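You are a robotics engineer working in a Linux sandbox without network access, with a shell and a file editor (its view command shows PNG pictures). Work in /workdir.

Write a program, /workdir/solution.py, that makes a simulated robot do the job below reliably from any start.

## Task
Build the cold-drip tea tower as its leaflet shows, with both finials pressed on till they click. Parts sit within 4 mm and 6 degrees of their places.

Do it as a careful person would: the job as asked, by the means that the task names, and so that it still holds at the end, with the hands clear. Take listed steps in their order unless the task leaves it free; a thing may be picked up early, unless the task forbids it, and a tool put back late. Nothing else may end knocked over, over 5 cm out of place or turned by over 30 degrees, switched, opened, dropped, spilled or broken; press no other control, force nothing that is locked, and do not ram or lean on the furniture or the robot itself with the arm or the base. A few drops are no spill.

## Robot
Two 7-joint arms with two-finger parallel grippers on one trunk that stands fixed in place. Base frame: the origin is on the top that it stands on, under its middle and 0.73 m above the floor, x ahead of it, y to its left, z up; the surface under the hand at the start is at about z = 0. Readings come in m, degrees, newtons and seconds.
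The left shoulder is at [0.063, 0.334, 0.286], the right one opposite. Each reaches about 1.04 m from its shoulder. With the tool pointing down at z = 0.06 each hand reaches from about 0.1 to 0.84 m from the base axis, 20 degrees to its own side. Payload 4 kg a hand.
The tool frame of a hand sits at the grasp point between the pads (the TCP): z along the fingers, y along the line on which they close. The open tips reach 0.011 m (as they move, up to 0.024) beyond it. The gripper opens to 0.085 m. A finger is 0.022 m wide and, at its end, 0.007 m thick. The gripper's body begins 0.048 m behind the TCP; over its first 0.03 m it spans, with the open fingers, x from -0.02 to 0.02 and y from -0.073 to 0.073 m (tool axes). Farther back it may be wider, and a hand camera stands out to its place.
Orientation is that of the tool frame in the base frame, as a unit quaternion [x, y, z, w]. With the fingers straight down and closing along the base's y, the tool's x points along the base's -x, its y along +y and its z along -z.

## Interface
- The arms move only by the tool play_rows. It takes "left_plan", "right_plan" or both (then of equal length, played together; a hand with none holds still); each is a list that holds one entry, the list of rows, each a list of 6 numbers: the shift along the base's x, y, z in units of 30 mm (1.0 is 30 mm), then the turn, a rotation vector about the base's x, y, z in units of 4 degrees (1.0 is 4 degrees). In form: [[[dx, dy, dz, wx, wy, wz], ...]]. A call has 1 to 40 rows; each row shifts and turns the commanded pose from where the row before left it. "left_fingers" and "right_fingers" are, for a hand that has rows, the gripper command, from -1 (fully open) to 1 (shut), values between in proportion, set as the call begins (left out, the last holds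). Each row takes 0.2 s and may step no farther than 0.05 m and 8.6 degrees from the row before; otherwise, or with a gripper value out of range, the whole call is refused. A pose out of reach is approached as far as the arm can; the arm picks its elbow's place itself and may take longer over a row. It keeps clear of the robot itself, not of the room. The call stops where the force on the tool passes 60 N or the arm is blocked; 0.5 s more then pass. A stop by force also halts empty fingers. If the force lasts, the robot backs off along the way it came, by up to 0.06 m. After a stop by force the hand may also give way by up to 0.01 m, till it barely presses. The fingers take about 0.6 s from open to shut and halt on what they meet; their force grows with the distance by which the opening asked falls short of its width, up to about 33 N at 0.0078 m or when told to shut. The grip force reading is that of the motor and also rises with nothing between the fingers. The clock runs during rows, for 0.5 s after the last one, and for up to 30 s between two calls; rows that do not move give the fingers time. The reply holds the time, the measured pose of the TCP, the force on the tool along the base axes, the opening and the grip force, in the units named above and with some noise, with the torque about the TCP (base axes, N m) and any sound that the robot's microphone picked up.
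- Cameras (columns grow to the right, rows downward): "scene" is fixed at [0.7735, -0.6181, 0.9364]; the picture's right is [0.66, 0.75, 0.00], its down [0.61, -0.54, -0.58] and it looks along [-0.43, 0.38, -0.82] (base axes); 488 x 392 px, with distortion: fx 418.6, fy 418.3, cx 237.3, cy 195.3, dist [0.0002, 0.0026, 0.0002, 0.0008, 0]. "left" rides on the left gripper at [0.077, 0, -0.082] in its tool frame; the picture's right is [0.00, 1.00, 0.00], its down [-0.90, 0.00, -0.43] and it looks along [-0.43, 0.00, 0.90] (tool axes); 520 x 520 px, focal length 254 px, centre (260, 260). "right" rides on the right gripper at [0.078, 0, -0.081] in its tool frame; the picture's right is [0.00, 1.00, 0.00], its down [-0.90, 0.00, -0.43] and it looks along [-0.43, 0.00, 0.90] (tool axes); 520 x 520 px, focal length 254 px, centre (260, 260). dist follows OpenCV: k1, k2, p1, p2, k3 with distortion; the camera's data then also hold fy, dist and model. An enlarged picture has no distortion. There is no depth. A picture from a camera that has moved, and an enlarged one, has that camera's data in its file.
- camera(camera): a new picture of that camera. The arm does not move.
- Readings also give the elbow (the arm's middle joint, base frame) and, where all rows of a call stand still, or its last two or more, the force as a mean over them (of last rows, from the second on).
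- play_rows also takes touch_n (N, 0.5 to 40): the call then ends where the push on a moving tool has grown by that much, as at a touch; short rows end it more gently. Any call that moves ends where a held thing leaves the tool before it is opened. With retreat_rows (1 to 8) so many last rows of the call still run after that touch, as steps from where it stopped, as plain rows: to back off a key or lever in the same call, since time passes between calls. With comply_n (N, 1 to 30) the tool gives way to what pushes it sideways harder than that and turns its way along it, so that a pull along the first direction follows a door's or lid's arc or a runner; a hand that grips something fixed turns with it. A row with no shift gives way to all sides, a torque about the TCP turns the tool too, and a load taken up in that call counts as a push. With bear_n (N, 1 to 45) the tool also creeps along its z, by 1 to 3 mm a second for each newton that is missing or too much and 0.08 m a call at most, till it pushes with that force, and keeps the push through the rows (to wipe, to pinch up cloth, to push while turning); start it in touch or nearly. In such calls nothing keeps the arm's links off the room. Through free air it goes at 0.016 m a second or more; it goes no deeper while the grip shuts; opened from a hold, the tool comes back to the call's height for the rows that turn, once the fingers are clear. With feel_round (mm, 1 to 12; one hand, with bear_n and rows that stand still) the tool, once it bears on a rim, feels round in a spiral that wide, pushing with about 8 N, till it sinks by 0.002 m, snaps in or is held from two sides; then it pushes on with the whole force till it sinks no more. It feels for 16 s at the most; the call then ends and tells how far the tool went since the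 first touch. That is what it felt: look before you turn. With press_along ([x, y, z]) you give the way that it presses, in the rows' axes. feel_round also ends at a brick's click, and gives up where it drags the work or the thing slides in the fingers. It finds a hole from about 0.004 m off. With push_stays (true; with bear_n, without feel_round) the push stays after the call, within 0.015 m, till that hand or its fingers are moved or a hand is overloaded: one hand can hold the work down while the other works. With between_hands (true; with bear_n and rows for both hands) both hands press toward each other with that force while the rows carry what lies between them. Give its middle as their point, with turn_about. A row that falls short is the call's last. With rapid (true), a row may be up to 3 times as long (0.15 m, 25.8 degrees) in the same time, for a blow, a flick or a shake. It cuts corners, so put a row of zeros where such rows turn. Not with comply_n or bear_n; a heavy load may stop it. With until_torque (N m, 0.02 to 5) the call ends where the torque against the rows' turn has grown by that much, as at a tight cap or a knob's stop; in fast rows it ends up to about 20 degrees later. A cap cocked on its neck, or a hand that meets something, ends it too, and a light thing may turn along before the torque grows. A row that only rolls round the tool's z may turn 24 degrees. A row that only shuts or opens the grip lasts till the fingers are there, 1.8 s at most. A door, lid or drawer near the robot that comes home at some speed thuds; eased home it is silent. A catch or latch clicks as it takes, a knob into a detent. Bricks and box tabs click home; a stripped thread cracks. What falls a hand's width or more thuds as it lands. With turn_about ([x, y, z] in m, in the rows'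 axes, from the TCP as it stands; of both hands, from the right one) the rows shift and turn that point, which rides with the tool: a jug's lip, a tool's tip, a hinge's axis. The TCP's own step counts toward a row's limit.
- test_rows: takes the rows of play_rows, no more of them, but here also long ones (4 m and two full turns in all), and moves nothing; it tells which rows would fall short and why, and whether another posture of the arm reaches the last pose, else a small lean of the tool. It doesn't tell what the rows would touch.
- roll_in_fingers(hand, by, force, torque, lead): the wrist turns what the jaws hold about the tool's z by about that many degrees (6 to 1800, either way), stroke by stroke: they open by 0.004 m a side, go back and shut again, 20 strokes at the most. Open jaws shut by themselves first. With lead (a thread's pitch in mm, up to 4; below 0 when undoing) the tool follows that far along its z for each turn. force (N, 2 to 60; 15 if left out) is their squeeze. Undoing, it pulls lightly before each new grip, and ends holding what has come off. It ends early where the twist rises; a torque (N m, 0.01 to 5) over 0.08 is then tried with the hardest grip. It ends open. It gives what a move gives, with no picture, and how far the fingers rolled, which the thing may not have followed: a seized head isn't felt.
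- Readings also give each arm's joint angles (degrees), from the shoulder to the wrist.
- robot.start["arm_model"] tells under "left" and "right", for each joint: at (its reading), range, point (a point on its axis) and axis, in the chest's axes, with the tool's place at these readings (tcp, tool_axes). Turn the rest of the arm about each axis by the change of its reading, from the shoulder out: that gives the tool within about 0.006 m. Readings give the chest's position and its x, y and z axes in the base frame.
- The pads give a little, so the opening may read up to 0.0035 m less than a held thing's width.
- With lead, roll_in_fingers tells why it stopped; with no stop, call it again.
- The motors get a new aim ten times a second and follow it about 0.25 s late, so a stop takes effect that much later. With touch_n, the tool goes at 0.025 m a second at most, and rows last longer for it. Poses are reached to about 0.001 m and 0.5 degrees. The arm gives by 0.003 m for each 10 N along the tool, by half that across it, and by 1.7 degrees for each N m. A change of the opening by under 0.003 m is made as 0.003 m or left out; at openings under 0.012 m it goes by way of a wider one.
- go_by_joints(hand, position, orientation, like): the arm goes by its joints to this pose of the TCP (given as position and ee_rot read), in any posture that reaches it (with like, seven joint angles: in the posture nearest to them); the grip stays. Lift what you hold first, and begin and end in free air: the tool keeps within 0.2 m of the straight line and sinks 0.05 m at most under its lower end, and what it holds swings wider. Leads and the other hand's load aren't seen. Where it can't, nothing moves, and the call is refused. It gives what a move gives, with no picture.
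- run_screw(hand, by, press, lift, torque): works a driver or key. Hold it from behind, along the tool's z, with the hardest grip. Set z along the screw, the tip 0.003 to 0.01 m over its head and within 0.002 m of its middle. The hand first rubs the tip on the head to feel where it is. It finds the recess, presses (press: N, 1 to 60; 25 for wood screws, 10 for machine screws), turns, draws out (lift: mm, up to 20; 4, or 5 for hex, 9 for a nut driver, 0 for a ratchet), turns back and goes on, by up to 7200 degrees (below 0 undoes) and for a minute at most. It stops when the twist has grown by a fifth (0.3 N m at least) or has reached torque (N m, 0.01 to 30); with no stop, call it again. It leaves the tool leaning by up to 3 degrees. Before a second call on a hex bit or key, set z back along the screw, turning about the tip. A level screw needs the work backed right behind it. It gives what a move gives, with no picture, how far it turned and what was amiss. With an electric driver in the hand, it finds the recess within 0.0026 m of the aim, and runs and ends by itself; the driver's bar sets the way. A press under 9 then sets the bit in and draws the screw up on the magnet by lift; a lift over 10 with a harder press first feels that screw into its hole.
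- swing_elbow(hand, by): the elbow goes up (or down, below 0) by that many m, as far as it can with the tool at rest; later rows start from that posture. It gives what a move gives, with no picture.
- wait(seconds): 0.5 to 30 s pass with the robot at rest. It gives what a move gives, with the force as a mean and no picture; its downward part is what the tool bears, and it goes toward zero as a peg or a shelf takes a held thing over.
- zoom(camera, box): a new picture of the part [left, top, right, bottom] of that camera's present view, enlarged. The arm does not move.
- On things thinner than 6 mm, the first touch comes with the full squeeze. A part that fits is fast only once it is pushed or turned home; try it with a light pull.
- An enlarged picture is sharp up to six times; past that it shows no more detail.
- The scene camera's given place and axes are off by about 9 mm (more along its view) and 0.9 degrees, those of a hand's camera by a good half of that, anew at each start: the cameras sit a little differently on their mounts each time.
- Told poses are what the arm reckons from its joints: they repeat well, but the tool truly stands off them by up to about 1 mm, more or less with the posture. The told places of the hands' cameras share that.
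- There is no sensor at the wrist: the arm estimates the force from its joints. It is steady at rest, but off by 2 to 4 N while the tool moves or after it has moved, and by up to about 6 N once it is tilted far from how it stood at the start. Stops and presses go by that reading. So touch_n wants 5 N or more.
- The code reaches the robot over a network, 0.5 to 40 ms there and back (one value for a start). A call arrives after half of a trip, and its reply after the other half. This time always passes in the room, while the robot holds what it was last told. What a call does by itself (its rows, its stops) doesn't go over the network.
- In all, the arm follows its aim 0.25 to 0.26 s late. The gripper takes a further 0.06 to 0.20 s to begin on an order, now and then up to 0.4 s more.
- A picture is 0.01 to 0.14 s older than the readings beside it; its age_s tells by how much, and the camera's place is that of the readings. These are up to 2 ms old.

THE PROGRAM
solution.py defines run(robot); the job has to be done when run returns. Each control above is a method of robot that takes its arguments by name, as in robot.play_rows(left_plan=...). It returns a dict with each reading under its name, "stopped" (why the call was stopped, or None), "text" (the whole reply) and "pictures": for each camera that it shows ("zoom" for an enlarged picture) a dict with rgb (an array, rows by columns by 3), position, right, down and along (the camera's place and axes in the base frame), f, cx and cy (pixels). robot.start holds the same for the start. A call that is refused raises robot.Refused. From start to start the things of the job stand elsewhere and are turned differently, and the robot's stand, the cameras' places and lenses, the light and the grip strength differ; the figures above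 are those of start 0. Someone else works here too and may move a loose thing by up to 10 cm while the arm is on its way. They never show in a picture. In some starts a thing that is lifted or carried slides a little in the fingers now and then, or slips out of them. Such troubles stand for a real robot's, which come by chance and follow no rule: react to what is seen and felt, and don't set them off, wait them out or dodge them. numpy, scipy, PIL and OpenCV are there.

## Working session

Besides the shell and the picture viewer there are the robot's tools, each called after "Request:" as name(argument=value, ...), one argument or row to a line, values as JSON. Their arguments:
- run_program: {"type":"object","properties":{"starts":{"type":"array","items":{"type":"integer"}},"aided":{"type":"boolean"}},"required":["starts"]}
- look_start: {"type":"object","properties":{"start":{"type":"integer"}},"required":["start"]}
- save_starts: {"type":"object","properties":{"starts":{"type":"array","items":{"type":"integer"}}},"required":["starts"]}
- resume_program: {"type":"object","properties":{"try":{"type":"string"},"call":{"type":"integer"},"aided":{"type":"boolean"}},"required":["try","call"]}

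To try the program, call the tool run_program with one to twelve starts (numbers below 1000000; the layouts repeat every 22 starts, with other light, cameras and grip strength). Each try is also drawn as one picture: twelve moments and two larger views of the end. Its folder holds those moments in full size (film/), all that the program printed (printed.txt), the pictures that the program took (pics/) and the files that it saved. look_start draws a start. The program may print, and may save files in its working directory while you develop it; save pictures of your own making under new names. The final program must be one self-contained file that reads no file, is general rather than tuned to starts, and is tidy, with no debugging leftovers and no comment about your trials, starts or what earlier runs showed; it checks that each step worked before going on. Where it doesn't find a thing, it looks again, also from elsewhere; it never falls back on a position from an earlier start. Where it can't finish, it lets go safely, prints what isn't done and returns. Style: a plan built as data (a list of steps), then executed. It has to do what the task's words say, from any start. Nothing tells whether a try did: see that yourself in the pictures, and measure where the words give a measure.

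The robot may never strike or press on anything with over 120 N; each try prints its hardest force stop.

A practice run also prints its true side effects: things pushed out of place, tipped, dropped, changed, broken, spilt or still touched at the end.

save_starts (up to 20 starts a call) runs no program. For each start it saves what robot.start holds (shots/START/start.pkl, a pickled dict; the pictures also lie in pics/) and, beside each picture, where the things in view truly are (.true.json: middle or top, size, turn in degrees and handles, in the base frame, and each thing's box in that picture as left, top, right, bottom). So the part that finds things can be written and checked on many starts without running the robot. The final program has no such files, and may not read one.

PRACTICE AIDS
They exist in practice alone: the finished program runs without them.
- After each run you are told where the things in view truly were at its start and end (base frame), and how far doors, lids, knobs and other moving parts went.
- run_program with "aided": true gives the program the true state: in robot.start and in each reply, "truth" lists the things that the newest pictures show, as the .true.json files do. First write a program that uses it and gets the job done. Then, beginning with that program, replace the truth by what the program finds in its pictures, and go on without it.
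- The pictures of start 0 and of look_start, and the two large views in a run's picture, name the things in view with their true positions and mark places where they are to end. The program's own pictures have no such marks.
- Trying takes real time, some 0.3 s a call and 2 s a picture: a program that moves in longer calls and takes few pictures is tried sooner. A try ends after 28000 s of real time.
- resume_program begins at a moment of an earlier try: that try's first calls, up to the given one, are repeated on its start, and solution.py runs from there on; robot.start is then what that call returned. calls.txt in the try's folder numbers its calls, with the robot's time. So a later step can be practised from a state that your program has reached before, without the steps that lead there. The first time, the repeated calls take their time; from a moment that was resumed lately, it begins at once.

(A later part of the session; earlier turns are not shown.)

```bash
cd /workdir; grep -l swing_elbow dev/*.py dev/src*/* runs/*/solution.py 2>/dev/null | head -20; grep -c swing_elbow runs/*/calls.txt | grep -v ":0" | head; for f in $(grep -l swing_elbow runs/*/calls.txt | head -3); do d=$(dirname $f); echo $d; grep -n swing -B2 -A3 $d/solution.py | head -30; grep -i "swing\|elbow" $d/printed.txt | head -10 | cut -c1-250; done
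```

```text
runs/014_start3/solution.py
runs/014_start3/calls.txt:12
runs/014_start3
743-            if e>2 or r['stopped'] or de>40: print('go',arm.name,arm.polar(goal).round(),'err',e.round(1),r['stopped'],'elbow',de.round(),np.round(q),[l for l in r['text'].split('\n') if 'reach' in l])
744-            if de>40:
745:                t0=r['time']; f0=arm.frame; r=rig.call('swing_elbow',hand=arm.name,by=0.3); print('   swing',round(r['time']-t0,1),'dev',np.linalg.norm(arm.elbow-arm.posture(arm.pose)[1]).round(),np.round(r[arm.name+'_joint angles']),'tool',np.linalg.norm(arm.frame[:3,3]-f0[:3,3]).round(1),r['stopped'],[l for l in r['text'].split('\n') if not l.startswith(('time','left','right','chest'))])
746-        for arm in rig.arms:
747-            if arm.pose[2]<340: rig.line(arm,raised(arm.pose,340-arm.pose[2]))
748-        for arm in rig.arms:
go left [221. -66. 388.   0.   0.] err 1.2 None elbow 151.0 [ -5. -21. -44. 102. -14.  94.  29.] []
   swing 1.9 dev 66.0 [ 26. -14. -28. 102.  -6.  91.  13.] tool 0.4 None []
go left [441. -84. 357. -61. -15.] err 0.2 None elbow 71.0 [ 44.  18. -42.  83.  -1.  77.  61.] []
   swing 1.4 dev 36.0 [ 58.  15. -22.  83.  -8.  77.  68.] tool 0.3 None []
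go left [637. -62. 150. -57. -25.] err 1.6 None elbow 77.0 [ 38.  48. -25.  72.  -5.  51.  68.] []
   swing 1.0 dev 63.0 [ 41.  48. -20.  72. -10.  52.  71.] tool 1.0 None []
go left [612. -75. 150.  41. -25.] err 0.5 None elbow 86.0 [103.  41.  32.  88.  -4.  37. -44.] []
   swing 1.0 dev 70.0 [100.  40.  27.  88.   2.  37. -49.] tool 0.5 None []
go left [260.  80. 450.   0.   0.] err 2.9 None elbow 147.0 [  2. -20.  54.  87.  17. 104. -26.] []
   swing 1.6 dev 80.0 [-20. -12.  45.  87.   9. 102. -14.] tool 0.3 None []
```

```bash
cd /workdir/dev; ls; wc -l src/*; cat src/10_head* src/20_parts* src/30_arm*
```

```text
R.pkl
a.png
b.png
ba.py
cal.py
cal0.pkl
cal2.py
cal3.py
cal4.py
cal5.py
cal6.py
cal_cache.py
cock_tail.py
dims.py
drop2_tail.py
drop_set.py
drop_tail.py
e1.py
e2.py
e3.py
e4.py
e5.py
e6.py
e7.py
e8.py
ed.py
elev.py
ev.py
fake.py
fin.pkl
fin_set.py
fits.py
fk.sh
held.pkl
held.py
held_res.pkl
held_set.py
hough.py
kin0.py
lay.pkl
layouts.py
lg.py
lib0.py
lib1.py
m2.py
mk.sh
mont.py
mont0.png
mont1.png
mounts.pkl
np1.pkl
np2.pkl
o1.txt
o2.txt
off_tail.py
ortho.py
ortho2.py
ov.py
plan.py
q_024.pkl
q_029.pkl
rec.py
res.py
routes.pkl
src
src_022
src_024
src_026
src_027
src_032
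src_036
src_037
survey_tail.py
t1.py
t10.py
t11.py
t12.py
t13.py
t14.py
t15.py
t16.py
t17.py
t18.py
t19.py
t2.py
t20.py
t21.py
t22.py
t23.py
t24.py
t25.py
t26.py
t27.py
t28.py
t29.py
t3.py
t30.py
t31.py
t32.py
t33.py
t34.py
t35.py
t36.py
t37.py
t38.py
t39.py
t4.py
t40.py
t41.py
t42.py
t43.py
t44.py
t45.py
t46.py
t47.py
t48.py
t49.py
t5.py
t50.py
t51.py
t52.py
t53.py
t54.py
t55.py
t56.py
t57.py
t58.py
t59.py
t6.py
t60.py
t61.py
t62.py
t7.py
t8.py
t9.py
tail.py
tile.py
tr.py
truth.txt
   144 src/10_head.py
   197 src/20_parts.py
   276 src/30_arm.py
   377 src/40_bench.py
   351 src/50_view.py
   185 src/55_find.py
    69 src/60_rig.py
   522 src/70_job.py
  2121 total
"""Build the cold-drip tea tower with two arms and their hand cameras.

The job is the list PLAN, which follows the leaflet. Every part is found in the
hand cameras' pictures, picked by whichever hand suits it, measured in the
fingers, lowered onto its seat by feel and then checked by eye.

Lengths are in millimetres and angles in degrees. A frame is a 4 x 4 matrix in the
base frame. A hand pose is [x, y, z, heading, tilt]: the fingers close along a level
line, the hand's camera lies towards the heading, and a positive tilt leans the
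wrist that way.
"""
import contextlib
import itertools
from dataclasses import dataclass, field

import cv2
import numpy as np
from scipy.ndimage import gaussian_filter1d, map_coordinates, maximum_filter1d
from scipy.spatial.transform import Rotation
from scipy.stats import qmc


class Setback(Exception):
    """A move or a check did not go as it should."""


class NoPath(Setback):
    """A pose cannot be reached without coming too near to something."""


class Missing(Setback):
    """A thing is not to be had where it was last seen."""

    def __init__(self, thing, why="is not where it was"):
        super().__init__(f"the {thing.kind.name} {why}")
        self.thing = thing


# ---------------------------------------------------------------- geometry

UP = np.array([0.0, 0.0, 1.0])


def wrap(angle):
    return (angle + 180) % 360 - 180


def level(heading):
    """The level unit vectors with these headings."""
    a = np.radians(heading)
    return np.stack([np.cos(a), np.sin(a), np.zeros_like(a)], -1)


def heading_of(vector):
    return np.degrees(np.arctan2(vector[..., 1], vector[..., 0]))


def unit(vector):
    return vector / np.maximum(np.linalg.norm(vector, axis=-1, keepdims=True), 1e-9)


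def frame_at(origin, heading=0.0, lean=0.0):
    """A frame whose x axis has this heading and whose z axis leans towards it."""
    frame = np.eye(4)
    frame[:3, :3] = Rotation.from_euler("ZY", [heading, lean], degrees=True).as_matrix()
    frame[:3, 3] = origin
    return frame


def aimed(origin, axis):
    """A frame with this z axis and a level y axis."""
    return frame_at(origin, heading_of(axis), angle_between(unit(axis), UP))


def placed(frame, points):
    return np.asarray(points, float) @ frame[:3, :3].T + frame[:3, 3]


def within(frame, points):
    return (points - frame[:3, 3]) @ frame[:3, :3]


def nudged(frame, change):
    """The frame after a shift along its own axes and a turn about them."""
    step = np.eye(4)
    step[:3, :3] = Rotation.from_rotvec(change[3:], degrees=True).as_matrix()
    step[:3, 3] = change[:3]
    return frame @ step


def blended(a, b, share):
    """The frame that lies this share of the way from a to b."""
    step = np.linalg.inv(a) @ b
    return nudged(a, share * np.append(step[:3, 3], Rotation.from_matrix(step[:3, :3]).as_rotvec(degrees=True)))


def angle_between(a, b):
    return np.degrees(np.arccos(np.clip(np.dot(a, b), -1, 1)))


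def circle(radius, z, x=0.0, count=24):
    return level(np.arange(count) * 360 / count) * radius + [x, 0, z]


@dataclass(eq=False)
class Block:
    """A box, or a cylinder along z, about the origin of its frame."""
    frame: np.ndarray
    half: tuple
    round: bool = False

    def distance(self, points):
        """How far each point is from the block; negative inside."""
        local = within(self.frame, points)
        x, y, z = np.moveaxis(np.abs(local) - self.half, -1, 0)
        if self.round:
            side = np.hypot(local[..., 0], local[..., 1]) - self.half[0]
        else:
            side = np.hypot(np.maximum(x, 0), np.maximum(y, 0)) + np.minimum(np.maximum(x, y), 0)
        return np.hypot(np.maximum(side, 0), np.maximum(z, 0)) + np.minimum(np.maximum(side, z), 0)

    def hides(self, eye, points, margin=0.0):
        """Whether the block, grown by a margin, stands between the eye and each point."""
        start, half = within(self.frame, eye), np.add(self.half, margin)
        ray = within(self.frame, points) - start + 1e-9
        enter, leave = (-np.sign(ray) * half - start) / ray, (np.sign(ray) * half - start) / ray
        enter, leave = enter.max(-1), leave.min(-1)
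        if self.round:
            flat = (ray[..., :2] ** 2).sum(-1)
            nearest = -ray[..., :2] @ start[:2] / flat
            chord = np.sqrt(np.maximum(nearest ** 2 + (half[0] ** 2 - start[:2] @ start[:2]) / flat, 0))
            enter, leave = np.maximum(enter, nearest - chord), np.minimum(leave, nearest + chord)
        return np.maximum(enter, 0) < np.minimum(leave, 1)


def box(frame, middle, half):
    return Block(frame @ frame_at(middle), half)


def rod(a, b, radius):
    """The block of a round rod from a to b."""
    a, b = np.array(a, float), np.array(b, float)
    return Block(aimed((a + b) / 2, b - a), (radius, radius, np.linalg.norm(b - a) / 2), True)


# ---------------------------------------------------------------- the parts and the plan

@dataclass(frozen=True)
class Kind:
    """The shape of a part about its foot, and how it is gripped and seated."""
    name: str
    tint: str                 # the look of its material
    profile: tuple = ()       # outline of a round part from the foot up: (radius, z)
    slab: tuple = ()          # half length, half width and height of a flat part
    rings: tuple = ()         # the circles that show on it: (radius, z) or (radius, z, x)
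    pegs: tuple = ()          # upright pegs: (radius, z of the top, x)
    width: float = 0          # between the fingers
    grip_low: float = 0       # the lowest z that the fingers may reach
    grip_lying: float = 0     # the z at which it is gripped when it lies on its side
    plunge: float = 0         # how far it sinks after it has met its seat
    plain: float = 0.42       # the least quality of a close fit that counts as seeing it
    stances: tuple = ((0, 0),)    # how it may rest, the usual way first: (lean, z of the foot)

    @property
    def height(self):
        return max([tier[1] for tier in self.profile + self.pegs + self.rings] + list(self.slab[2:]))

    @property
    def radius(self):
        return np.hypot(*self.slab[:2]) if self.slab else max(r for r, _ in self.profile)

    def pinched_at(self, by_ends):
        """The z that comes midway between the pads when it is gripped lying: by its ends, or across."""
        return self.height / 2 if by_ends else self.grip_lying


PEG_X = 60
BASE = Kind("base", "slate", slab=(99.9, 59.9, 21), pegs=((4.2, 39, -PEG_X), (4.2, 39, PEG_X)),
            rings=((32.3, 22, 0), (3.5, 40, -PEG_X), (3.5, 40, PEG_X)))
FLASK = Kind("flask", "glass", ((29, 0), (29, 50), (20.5, 67), (23.1, 80)),
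             rings=((29, 0), (27, 3), (23.1, 80), (21, 80)),
             width=58, grip_low=32, grip_lying=35, plunge=6, stances=((0, 0), (90, 29)))
WALNUT = Kind("walnut column", "walnut", ((10, 0), (10, 95), (4.5, 95), (4.5, 120), (3.4, 121)),
              rings=((10, 0), (10, 95), (3.4, 121)),
              width=20, grip_low=66, grip_lying=78, plunge=18, plain=0.5, stances=((0, 6), (0, 0), (90, 10)))
SHELF = Kind("shelf", "walnut", slab=(78, 28, 10), rings=((20.4, 10), (6.5, 10, -PEG_X), (6.5, 10, PEG_X)),
             width=56, grip_low=-4, plunge=26, stances=((0, 16), (0, 0)))
BREW = Kind("brew glass", "glass", ((18, 0), (18, 14), (25, 14), (25, 64)),
            rings=((18, 14), (25, 14), (25, 64), (22, 64), (22, 18), (6, 18), (2, 18)),
            width=50, grip_low=32, grip_lying=45, plunge=14, stances=((0, 0), (90, 25)))
BASKET = Kind("leaf basket", "leaves", ((21, 0), (21, 38), (26, 38), (26, 47)),
              rings=((21, 0), (26, 38), (26, 47), (18.3, 47)), width=52, grip_low=37, grip_lying=42, plunge=38,
              stances=((0, 0), (82.5, 20.8)))
BRASS = Kind("brass column", "brass", ((8, 0), (8, 85), (4.5, 85), (4.5, 105), (3.4, 106)),
             rings=((8, 0), (8, 85), (3.4, 106)),
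             width=16, grip_low=56, grip_lying=68, plunge=16, plain=0.5, stances=((0, 6), (0, 0), (90, 8)))
FINIAL = Kind("finial", "brass", ((9.4, 0), (9.4, 13.6), (11, 19), (9, 24.5), (3.8, 28), (0, 28)),
              rings=((9.3, 0), (5.4, 0), (9.4, 13.6)),
              width=22, grip_low=4, grip_lying=19, plunge=11, plain=0.6, stances=((85.5, 9.5), (0, 0), (180, 28)))
WATER = Kind("water glass", "glass", ((18, 0), (18, 14), (29, 14), (29, 88)),
             rings=((18, 14), (29, 14), (29, 88), (26, 88), (9.5, 32), (7.5, 32)),
             width=58, grip_low=55, grip_lying=60, plunge=14, stances=((0, 0), (90, 29)))
LID = Kind("lid", "walnut", ((25, 0), (25, 6), (29, 6), (29, 18)), rings=((29, 6), (29, 18), (5.5, 18)),
           width=58, grip_low=7, plunge=6)
NEEDLE = Kind("drip needle", "slate", ((2.5, 0), (2.5, 86), (9, 86), (9, 102)), rings=((9, 86), (9, 102)),
              width=18, grip_low=87, grip_lying=94, plunge=82, stances=((0, 20), (86, 2.5)))
COLUMNS = {WALNUT, BRASS}
RODS = COLUMNS | {NEEDLE}         # they stand in the rack, and may come to lie on it in any way
RACK = Kind("column rack", "beech", slab=(102.5, 60, 20))
REST = Kind("shelf rest", "beech", slab=(55, 45, 6))
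LEAFLET = Kind("leaflet", "paper", slab=(153, 210, 1), stances=((-60, 133),))


@dataclass(frozen=True)
class Step:
    """Seat a part on another one, at x along the base and with its foot at z, or press it home there."""
    panel: int                # the leaflet's panel
    action: str
    kind: Kind
    on: Kind
    x: float
    z: float

    def __str__(self):
        side = "" if self.x == 0 else " (first)" if self.x < 0 else " (second)"
        return f"panel {self.panel}: {self.action} the {self.kind.name}{side}"


PLAN = [
    Step(2, "seat", FLASK, BASE, 0, 16),
    Step(2, "seat", WALNUT, BASE, -PEG_X, 22),
    Step(2, "seat", WALNUT, BASE, PEG_X, 22),
    Step(3, "seat", SHELF, WALNUT, 0, 117),
    Step(4, "seat", BREW, SHELF, 0, 113),
    Step(4, "seat", BASKET, BREW, 0, 139),
    Step(5, "seat", BRASS, WALNUT, -PEG_X, 127),
    Step(5, "seat", BRASS, WALNUT, PEG_X, 127),
    Step(6, "seat", SHELF, BRASS, 0, 212),
    Step(6, "seat", FINIAL, BRASS, -PEG_X, 224),
    Step(6, "press", FINIAL, BRASS, -PEG_X, 222),
    Step(6, "seat", FINIAL, BRASS, PEG_X, 224),
    Step(6, "press", FINIAL, BRASS, PEG_X, 222),
    Step(7, "seat", WATER, SHELF, 0, 208),
    Step(8, "seat", LID, WATER, 0, 290),
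    Step(8, "seat", NEEDLE, LID, 0, 226),
]


@dataclass(eq=False)
class Thing:
    kind: Kind
    frame: np.ndarray

    @property
    def foot(self):
        return self.frame[:3, 3]

    @property
    def axis(self):
        return self.frame[:3, 2]

    @property
    def middle(self):
        return self.foot + self.axis * self.kind.height / 2

    @property
    def top(self):
        return self.foot + self.axis * self.kind.height

    @property
    def upright(self):
        return self.axis[2] > 0.9

    @property
    def lying(self):
        return abs(self.axis[2]) < 0.9

    @property
    def lean(self):
        return angle_between(self.axis, UP)

    @property
    def tumbled(self):
        """Whether a loose part rests in none of its kind's stances."""
        return all(abs(lean - self.lean) + abs(z - self.foot[2]) > 0.1 for lean, z in self.kind.stances)

    @property
    def grips_true(self):
        """Whether the pads will hold it straight enough to seat it; a finial, being a ball, has to stand for that."""
        return self.kind is not FINIAL or self.upright and not self.tumbled

    @property
    def heading(self):
        return heading_of(self.frame[:3, 1]) - 90

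    @property
    def points(self):
        return placed(self.frame, surface_points(self.kind))

    def apart(self, other):
        """How far its foot or its top is from those of another thing."""
        return max(np.linalg.norm(self.foot - other.foot), np.linalg.norm(self.top - other.top))

    def copy(self):
        return Thing(self.kind, self.frame.copy())

    def blocks(self, fit=max):
        """Blocks that hold the thing, or with fit=min, blocks that lie inside it."""
        kind, blocks = self.kind, []
        if kind.slab:
            length, width, height = kind.slab
            blocks.append(Block(self.frame @ frame_at([0, 0, height / 2]), (length, width, height / 2)))
        tiers = [(fit(r0, r1), z0, z1, 0) for low, high in itertools.pairwise(kind.profile) if high[1] > low[1]
                 for (r0, z0), (r1, z1) in itertools.pairwise(
                     np.linspace(low, high, 5 if fit is min and low[0] != high[0] else 2))]
        for radius, low, high, x in tiers + [(r, 0, top, x) for r, top, x in kind.pegs]:
            middle = self.frame @ frame_at([x, 0, (low + high) / 2])
            blocks.append(Block(middle, (radius, radius, (high - low) / 2), True))
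        return blocks


def stood(kind, stance, point, heading):
    """The frame of a part that rests so, with its middle over a point."""
    lean, z = stance
    out = level(heading) * np.sin(np.radians(lean)) * kind.height / 2
    return frame_at([*(point - out)[:2], z], heading, lean)


def surface_points(kind):
    """Points spread over the outside of a part, in its own frame."""
    if kind.slab:
        length, width, height = kind.slab
        return np.array(list(itertools.product(np.linspace(-length, length, 9), (-width, 0, width), (0, height))))
    return np.vstack([circle(r0 + (r1 - r0) * t, z0 + (z1 - z0) * t, count=8)
                      for (r0, z0), (r1, z1) in itertools.pairwise(kind.profile)
                      for t in np.linspace(0, 1, 2 + int((z1 - z0) // 25))])


def solid_blocks(things):
    """Blocks for as much of these things as one cannot see through."""
    return [block for thing in things if thing.kind.tint != "glass" for block in thing.blocks()]

# ---------------------------------------------------------------- arms: reach and clearance

FULL_OPENING = 85
MAST = [rod([0, 0, 0], [0, 0, 60], 52), box(np.eye(4), [0, 0, 75], (48, 32, 25)),
        box(np.eye(4), [-25, 0, 108], (100, 30, 22)), rod([0, 0, 100], [-230, 0, 1000], 26)]
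# The edges of an open finger's pad that the hand's camera sees, in the tool frame.
PAD_LINES = (((11, 49.05, -25), (11, 49.05, 5)), ((11, 43.9, -25), (11, 43.9, 5)), ((-11, 42.5, -24), (-11, 42.5, 4)),
             ((11, 44.5, -26.4), (11, 49, -26.4)), ((-6, 42.5, 11), (6, 42.5, 11)), ((9.5, 44, 9.7), (9.5, 48.5, 9.7)))
# The ranges of the joints: with the elbow up, the third joint being zero, and with the elbow drifting aside.
JOINT_LIMITS = np.array([[-165, 165], [-35, 100], [12, 141], [-150, 150], [12, 114], [-160, 160]])
DRIFT_LIMITS = ((-170, -60, -65, 8, -170, 8, -170), (170, 115, 65, 144, 170, 116, 170))
DRIFT = 28                        # of the third joint, beyond which the elbow is put up again
# The links as spheres: how far along from the elbow to the wrist or to the shoulder, and the radius.
FOREARM = np.array([(0, 92), (0.2, 70), (0.4, 60), (0.6, 60), (0.8, 60)])
UPPER_ARM = np.array([(0.15, 85), (0.3, 70), (0.45, 62), (0.6, 74), (0.72, 80)])
WRIST = np.array([(-26, 50), (26, 50)])       # along the axis of its bend


def finger_tip(opening):
    """How far the finger tips reach beyond the grasp point."""
    return np.sqrt(57.15 ** 2 - (36.8 - (FULL_OPENING - opening) / 2) ** 2) - 32.7


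def hand_spheres(opening):
    """The hand as spheres (x, y, z, radius) in the tool frame."""
    tip, pad = finger_tip(opening), opening / 2
    finger = [(x, pad + 3, tip - 3, 3) for x in (-8, 0, 8)]
    finger += [(x, pad + 7, tip - back, 7) for x in (-5, 5) for back in (14, 24, 34)]
    finger += [(x, y, z, 13) for x in (-7, 7) for y, z in
               ((pad + 9, tip - 49), (pad + 20, tip - 56), (pad / 2 + 38, -68), (56, -86), (26, -63), (8, -61))]
    finger += [(62, 27, -152, 27)]
    body = [(0, 0, z, 44) for z in range(-122, -320, -38)]
    body += [(0, 0, -92, 26), (-38, 0, -96, 20), (-38, 0, -116, 20), (85, 0, -100, 25), (55, 0, -118, 12)]
    return np.array(body + finger + [(x, -y, z, r) for x, y, z, r in finger], float)


def finger_blocks(tool, opening):
    """The fingers and the palm, as they stand in the way of the hand's camera."""
    tip, pad = finger_tip(opening), opening / 2
    blocks = [box(tool, [0, 0, -100], (38, 50, 37))]
    for side in (-1, 1):
        root, knuckle = np.array([0, side * 12.7, -84]), np.array([0, side * (pad + 7), tip - 51])
        link = rod(root, knuckle, 6.5)
        blocks += [box(tool, [0, side * (pad + 3.7), tip - 19], (11, 3.7, 19)),
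                   box(tool, [0, side * (pad + 10), tip - 34], (13.5, 7, 25)),
                   box(tool, [0, side * (pad + 30), tip - 72], (15, 23, 30)),
                   Block(tool @ link.frame, (6.5, 20, link.half[2] + 6))]
    return blocks


def tool_axes(poses):
    """The tool's axes, as columns, at these hand poses."""
    ahead, tilt = level(poses[..., 3]), np.radians(poses[..., 4:5])
    x = ahead * np.cos(tilt) - UP * np.sin(tilt)
    z = -ahead * np.sin(tilt) - UP * np.cos(tilt)
    return np.stack([x, np.cross(z, x), z], -1)


def tool_frame(pose):
    frame = np.eye(4)
    frame[:3, :3], frame[:3, 3] = tool_axes(pose), pose[:3]
    return frame


def pose_of(frame):
    heading, along = heading_of(frame[:3, 1]) + 90, frame[:3, 2]
    return np.array([*frame[:3, 3], heading, np.degrees(np.arctan2(-along @ level(heading), -along[2]))])


def pose_with(point_in_tool, point, heading, tilt):
    """The hand pose that brings a point of the tool frame to a point of the room."""
    pose = np.array([0, 0, 0, heading, tilt], float)
    pose[:3] = point - tool_axes(pose) @ point_in_tool
    return pose


def straight(start, goal, stride):
    """The poses, a row apart, that lead straight from one pose to another."""
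    change = goal - start
    change[3] = wrap(change[3])
    rows = int(max(np.linalg.norm(change[:3]) / stride, np.linalg.norm(change[3:]) / 7)) + 1
    return start + change * np.arange(1, rows + 1)[:, None] / rows


def shifted(poses, shift):
    return poses + np.append(shift, [0, 0])


def raised(poses, height):
    return shifted(poses, UP * height)


def grip_of(pose, thing):
    """A part's frame in the tool frame, once the pads have squared it up and have it midway between them."""
    grip, sideways = np.linalg.inv(tool_frame(pose)) @ thing.frame, np.array([0.0, 1.0, 0.0])
    by_ends = abs(grip[1, 2]) > 0.7
    height = thing.kind.pinched_at(by_ends)
    pinch = placed(grip, UP * height) * [1, 0, 1]
    y, z = np.copysign(1, grip[1, 1]) * sideways, unit(grip[:3, 2] * [1, 0, 1])
    if by_ends:
        y, z = UP, np.copysign(1, grip[1, 2]) * sideways
    grip[:3] = np.column_stack([np.cross(y, z), y, z, pinch - height * z])
    return grip


def least_gap(points, radii, blocks, skip):
    """The least gap, up to 60, between the blocks and each set of spheres; a few of them tell which sets are near."""
    gap = np.full(len(points), 60.0)
    for block in blocks:
        near = block.distance(points[:, ::skip]).min(1) < 150
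        if near.any():
            gap[near] = np.minimum(gap[near], (block.distance(points[near]) - radii).min(1))
    return gap


def hand_gap(poses, hand, blocks):
    """The least gap between the blocks and the spheres of a hand, per pose."""
    return least_gap(poses[:, None, :3] + hand[:, :3] @ tool_axes(poses).transpose(0, 2, 1), hand[:, 3], blocks, 4)


class Arm:
    """One arm: its geometry, where it stands and what it holds."""

    def __init__(self, name, start):
        self.name = name
        model = start["arm_model"][name]
        points = 1000 * (np.array(model["point"] + [model["tcp"]]) + start["chest position"])
        self.start_points, self.start_axes, self.start_joints = points, np.array(model["axis"]), model["at"]
        self.start_turn = np.transpose(model["tool_axes"])
        self.shoulder = np.array([points[0, 0], points[0, 1], points[1, 2]])
        self.pedestal = [rod(self.shoulder * [1, 1, 0], self.shoulder + UP * 50, 58),
                         rod(self.shoulder - UP * 110, self.shoulder + UP * 65, 85)]
        self.upper, self.fore, self.hand = np.linalg.norm(points[[3, 5, 7]] - points[[1, 3, 5]], axis=1)
        self.sense = -np.sign(model["axis"][0][2])    # the right arm is the left one's mirror image
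        self.mount = np.eye(4)                        # how the camera truly sits, against what is told
        self.datum = np.eye(4)                        # brings the camera's told place into line with the tool's
        self.held = None
        self.grip = None                              # the held part's frame in the tool frame
        self.span = None                              # the opening at which that part is held
        self.source = None                            # the pose in which it was gripped
        self.holds_true = False                       # whether that grip is good enough to seat it
        self.barred = []                              # poses that have not worked out during this step
        self.read(start)
        self.aim = self.frame                         # where the tool was last told to go
        self.camera = np.linalg.inv(self.frame) @ View(start["pictures"][name], self).told
        self.focal = start["pictures"][name]["f"]

    def read(self, reply):
        self.frame = np.eye(4)
        self.frame[:3, :3] = Rotation.from_quat(reply[self.name + "_ee_rot"]).as_matrix()
        self.frame[:3, 3] = 1000 * np.array(reply[self.name + "_position"])
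        self.opening = 1000 * reply[self.name + "_opening"]
        self.force = np.array(reply[self.name + "_wrist_force"])
        self.joints = np.array(reply[self.name + "_joint angles"], float)
        if self.held:
            self.held.frame = self.frame @ self.grip

    def take(self, thing):
        """Let a part ride with the tool."""
        self.held, self.grip, self.span = thing, grip_of(self.pose, thing), self.opening
        self.source, self.holds_true = self.pose, thing.grips_true
        thing.frame = self.frame @ self.grip

    @property
    def pose(self):
        return pose_of(self.frame)

    def posture(self, poses):
        """Joint angles (the third is left out: it is zero), elbow and wrist, elbow up."""
        axes = tool_axes(poses)
        wrist = poses[..., :3] - self.hand * axes[..., 2]
        reach = wrist - self.shoulder
        bearing, out = heading_of(reach), np.hypot(reach[..., 0], reach[..., 1])
        cosine = (out ** 2 + reach[..., 2] ** 2 - self.upper ** 2 - self.fore ** 2) / (2 * self.upper * self.fore)
        bend = np.arccos(np.clip(cosine, -1, 1))
        lift = np.arctan2(out, reach[..., 2]) - np.arctan2(self.fore * np.sin(bend),
                                                           self.upper + self.fore * np.cos(bend))
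        ahead = level(bearing)
        elbow = self.shoulder + self.upper * (ahead * np.sin(lift)[..., None] + UP * np.cos(lift)[..., None])
        along, side = unit(wrist - elbow), np.cross(UP, ahead)
        turn = np.stack([np.cross(side, along), side, along], -2) @ axes
        angles = np.degrees([lift, bend, np.arctan2(turn[..., 1, 2], turn[..., 0, 2]),
                             np.arccos(np.clip(turn[..., 2, 2], -1, 1)),
                             np.arctan2(-turn[..., 2, 1], turn[..., 2, 0])])
        return np.stack([-bearing, *angles], -1), elbow, wrist

    def joint_angles(self, pose):
        angles = self.posture(pose)[0]
        return np.insert(angles * [self.sense, 1, 1, self.sense, 1, self.sense], 2, 0)

    def joint_room(self, poses):
        """How far the tightest joint stays from its limit."""
        angles = self.posture(poses)[0]
        return np.minimum(angles - JOINT_LIMITS[:, 0], JOINT_LIMITS[:, 1] - angles).min(-1)

    def chain(self, joints):
        """At these joint angles: a point on each joint's axis and the grasp point, the axes, and the tool's axes."""
        points, axes, turn = self.start_points.copy(), self.start_axes.copy(), self.start_turn
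        for i, angle in enumerate(np.radians(joints - self.start_joints)):
            swing = cv2.Rodrigues(axes[i] * angle)[0]
            points[i + 1:] = points[i] + (points[i + 1:] - points[i]) @ swing.T
            axes[i + 1:], turn = axes[i + 1:] @ swing.T, swing @ turn
        return points, axes, turn

    def follow(self, poses):
        """Joint angles and elbow along these poses, taken with the least joint motion, till the posture turns odd."""
        joints, track = self.joints, []
        low, high = np.minimum(DRIFT_LIMITS[0], joints - 3), np.maximum(DRIFT_LIMITS[1], joints + 3)
        points, axes, turn = self.chain(joints)
        for pose in poses:
            jacobian = np.vstack([np.cross(axes, points[7] - points[:7]).T / 1000, axes.T])
            wanted = np.append((pose[:3] - points[7]) / 1000, cv2.Rodrigues(tool_axes(pose) @ turn.T)[0])
            joints = joints + np.degrees(jacobian.T @ np.linalg.solve(jacobian @ jacobian.T + 1e-5 * np.eye(6), wanted))
            if track and ((joints < low) | (joints > high)).any():
                break
            points, axes, turn = self.chain(joints)
            track.append((joints, points[3]))
        return map(np.array, zip(*track))

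    def most_drift(self, joints, pose, blocks):
        """How far the elbow may drift aside at a pose: only a little if that brings the links near to something."""
        aside, up = self.link_gap(np.array([pose, pose]), blocks, [self.chain(joints)[0][3], self.posture(pose)[1]])
        return DRIFT if aside > up - 10 else 8

    def can_unfold(self, joints, pose, hand, blocks):
        """Whether there is room to go from these joint angles to the elbow-up posture, while the hand strays."""
        chains = [self.chain(between) for between in np.linspace(joints, self.joint_angles(pose), 7)]
        poses = np.array([pose_of(np.column_stack([turn, points[7]])) for points, _, turn in chains])
        elbows = np.array([points[3] for points, _, _ in chains])
        stray = np.linalg.norm(poses[:, :3] - poses[0, :3], axis=1).max()
        return (self.joint_room(pose) > 0 and self.link_gap(poses, blocks, elbows).min() > 0
                and hand_gap(poses, hand, blocks).min() > min(20 + stray, 50))

    def laden(self, opening):
        """The hand and what it holds, as spheres in the tool frame."""
        load = placed(self.grip, surface_points(self.held.kind)) if self.held else np.zeros((0, 3))
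        return np.vstack([hand_spheres(opening), np.column_stack([load, np.zeros(len(load))])])

    def link_gap(self, poses, blocks, elbow=None):
        """The least gap between the blocks and the arm's links, per pose; the elbow is up unless it is given."""
        _, elbow_up, wrist = self.posture(poses)
        elbow = elbow_up if elbow is None else elbow
        bend = unit(np.cross(wrist - elbow, tool_axes(poses)[..., 2]))
        points = [elbow + (wrist - elbow) * t for t in FOREARM[:, 0]] + [wrist + bend * side for side in WRIST[:, 0]]
        points += [elbow + (self.shoulder - elbow) * t for t in UPPER_ARM[:, 0]]
        blocks = [block for block in blocks if block not in self.pedestal]
        return least_gap(np.stack(points, 1), np.vstack([FOREARM, WRIST, UPPER_ARM])[:, 1], blocks, 1)

    def blocks(self, pose):
        """This arm at a pose, as an obstacle for the other one."""
        _, elbow, wrist = self.posture(pose)
        frame = tool_frame(pose)
        return [rod(self.shoulder, elbow + 60 * unit(elbow - self.shoulder), 90),
                rod(elbow, wrist + 50 * unit(wrist - elbow), 90),
                rod(placed(frame, [25, 0, 50]), placed(frame, [25, 0, -350]), 115)]

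    def polar(self, pose):
        """A pose as distance and bearing from the shoulder, z, heading against the bearing, and tilt."""
        out = pose[:2] - self.shoulder[:2]
        return np.array([np.hypot(*out), heading_of(out), pose[2], wrap(pose[3] - heading_of(out)), pose[4]])

    def from_polar(self, polar):
        polar = np.asarray(polar, float)
        place = self.shoulder[:2] + polar[..., :1] * level(polar[..., 1])[..., :2]
        return np.concatenate([place, polar[..., 2:3], polar[..., 1:2] + polar[..., 3:4], polar[..., 4:]], -1)

    def sweep(self, corners):
        """Poses, a row apart, along arcs about the shoulder through these polar corners, with a pause at each."""
        legs = []
        for a, b in itertools.pairwise(corners):
            d = b - a
            length = np.linalg.norm([d[0], np.radians(d[1]) * max(a[0], b[0]), d[2]])
            rows = max(length / 36, np.hypot(d[1] + d[3], d[4]) / 7.5, abs(d[1]) / 7.5)
            legs += [np.linspace(a, b, int(np.ceil(rows)) + 1)] * bool(rows > 0.001)
        return self.from_polar(np.vstack(legs or corners))
```

```bash
cd /workdir/dev; cat src/60_rig*
```

```text
# ---------------------------------------------------------------- the robot's controls

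PICTURE_SIZE = 520


class Rig:
    """The robot's controls in this program's units; it keeps the arms' readings up to date."""

    def __init__(self, robot):
        self.robot = robot
        self.arms = [Arm(name, robot.start) for name in ("left", "right")]
        self.snaps = 0            # how often a push fit was heard to go home

    def call(self, control, **arguments):
        try:
            reply = getattr(self.robot, control)(**arguments)
        except self.robot.Refused as refusal:
            raise Setback(f"{control} was refused: {refusal}") from refusal
        self.snaps += "heard: snap" in reply["text"]
        for arm in self.arms:
            if arm.name + "_position" in reply:
                arm.read(reply)
        return reply

    def picture(self, arm, around=None, margin=0):
        """A picture from a hand's camera, enlarged to hold the points around, if given, with a margin."""
        if around is None:
            return View(self.call("camera", camera=arm.name)["pictures"][arm.name], arm)
        local = within(arm.frame @ arm.camera @ arm.mount, around)
        local = np.vstack([local + [shift, shift, 0] for shift in (-margin, margin)])
        pixels = np.clip(local[:, :2] / np.maximum(local[:, 2:], 1) * arm.focal + PICTURE_SIZE / 2, 0, PICTURE_SIZE)
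        low, high = pixels.min(0), pixels.max(0)
        size = np.clip((high - low).max(), PICTURE_SIZE / 6, PICTURE_SIZE)
        corner = np.clip((low + high - size) / 2, 0, PICTURE_SIZE - size)
        window = np.floor(corner).astype(int).tolist() + (np.floor(corner) + int(size)).astype(int).tolist()
        return View(self.call("zoom", camera=arm.name, box=window)["pictures"]["zoom"], arm)

    def play(self, arm, poses, opening=None, **options):
        """Play one row for each pose, forty to a call, till a call is stopped."""
        frames = np.array([arm.aim] + [tool_frame(pose) for pose in poses])
        turns = Rotation.from_matrix(frames[1:, :3, :3] @ frames[:-1, :3, :3].transpose(0, 2, 1))
        rows = np.hstack([np.diff(frames[:, :3, 3], axis=0) / 30, turns.as_rotvec(degrees=True) / 4])
        if opening is not None:
            options[arm.name + "_fingers"] = float(1 - 2 * opening / FULL_OPENING)
        for first in range(0, len(rows), 40):
            reply = self.call("play_rows", **{arm.name + "_plan": [rows[first:first + 40].tolist()]}, **options)
            if reply["stopped"] or "out of reach" in reply["text"]:
                arm.aim = arm.frame
                return reply
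        astray = np.linalg.norm(arm.frame[:3, 3] - frames[-1, :3, 3]) > 2
        arm.aim = blended(frames[-1], arm.frame, 0 if "touch_n" in options else 1 if astray else 0.5)
        return reply

    def line(self, arm, goal, stride=30, **options):
        """Go straight to a pose near by."""
        return self.play(arm, straight(pose_of(arm.aim), goal, stride), **options)

    def fingers(self, arm, opening):
        self.call("play_rows", **{arm.name + "_plan": [[[0] * 6]],
                                  arm.name + "_fingers": float(1 - 2 * opening / FULL_OPENING)})

    def unfold(self, arm, pose):
        """Go to a pose by the joints, into the posture with the elbow up."""
        reply = self.call("go_by_joints", hand=arm.name, position=(pose[:3] / 1000).tolist(),
                          orientation=Rotation.from_matrix(tool_axes(pose)).as_quat().tolist(),
                          like=arm.joint_angles(pose).tolist())
        arm.aim = arm.frame if reply["stopped"] else tool_frame(pose)
        return reply
```

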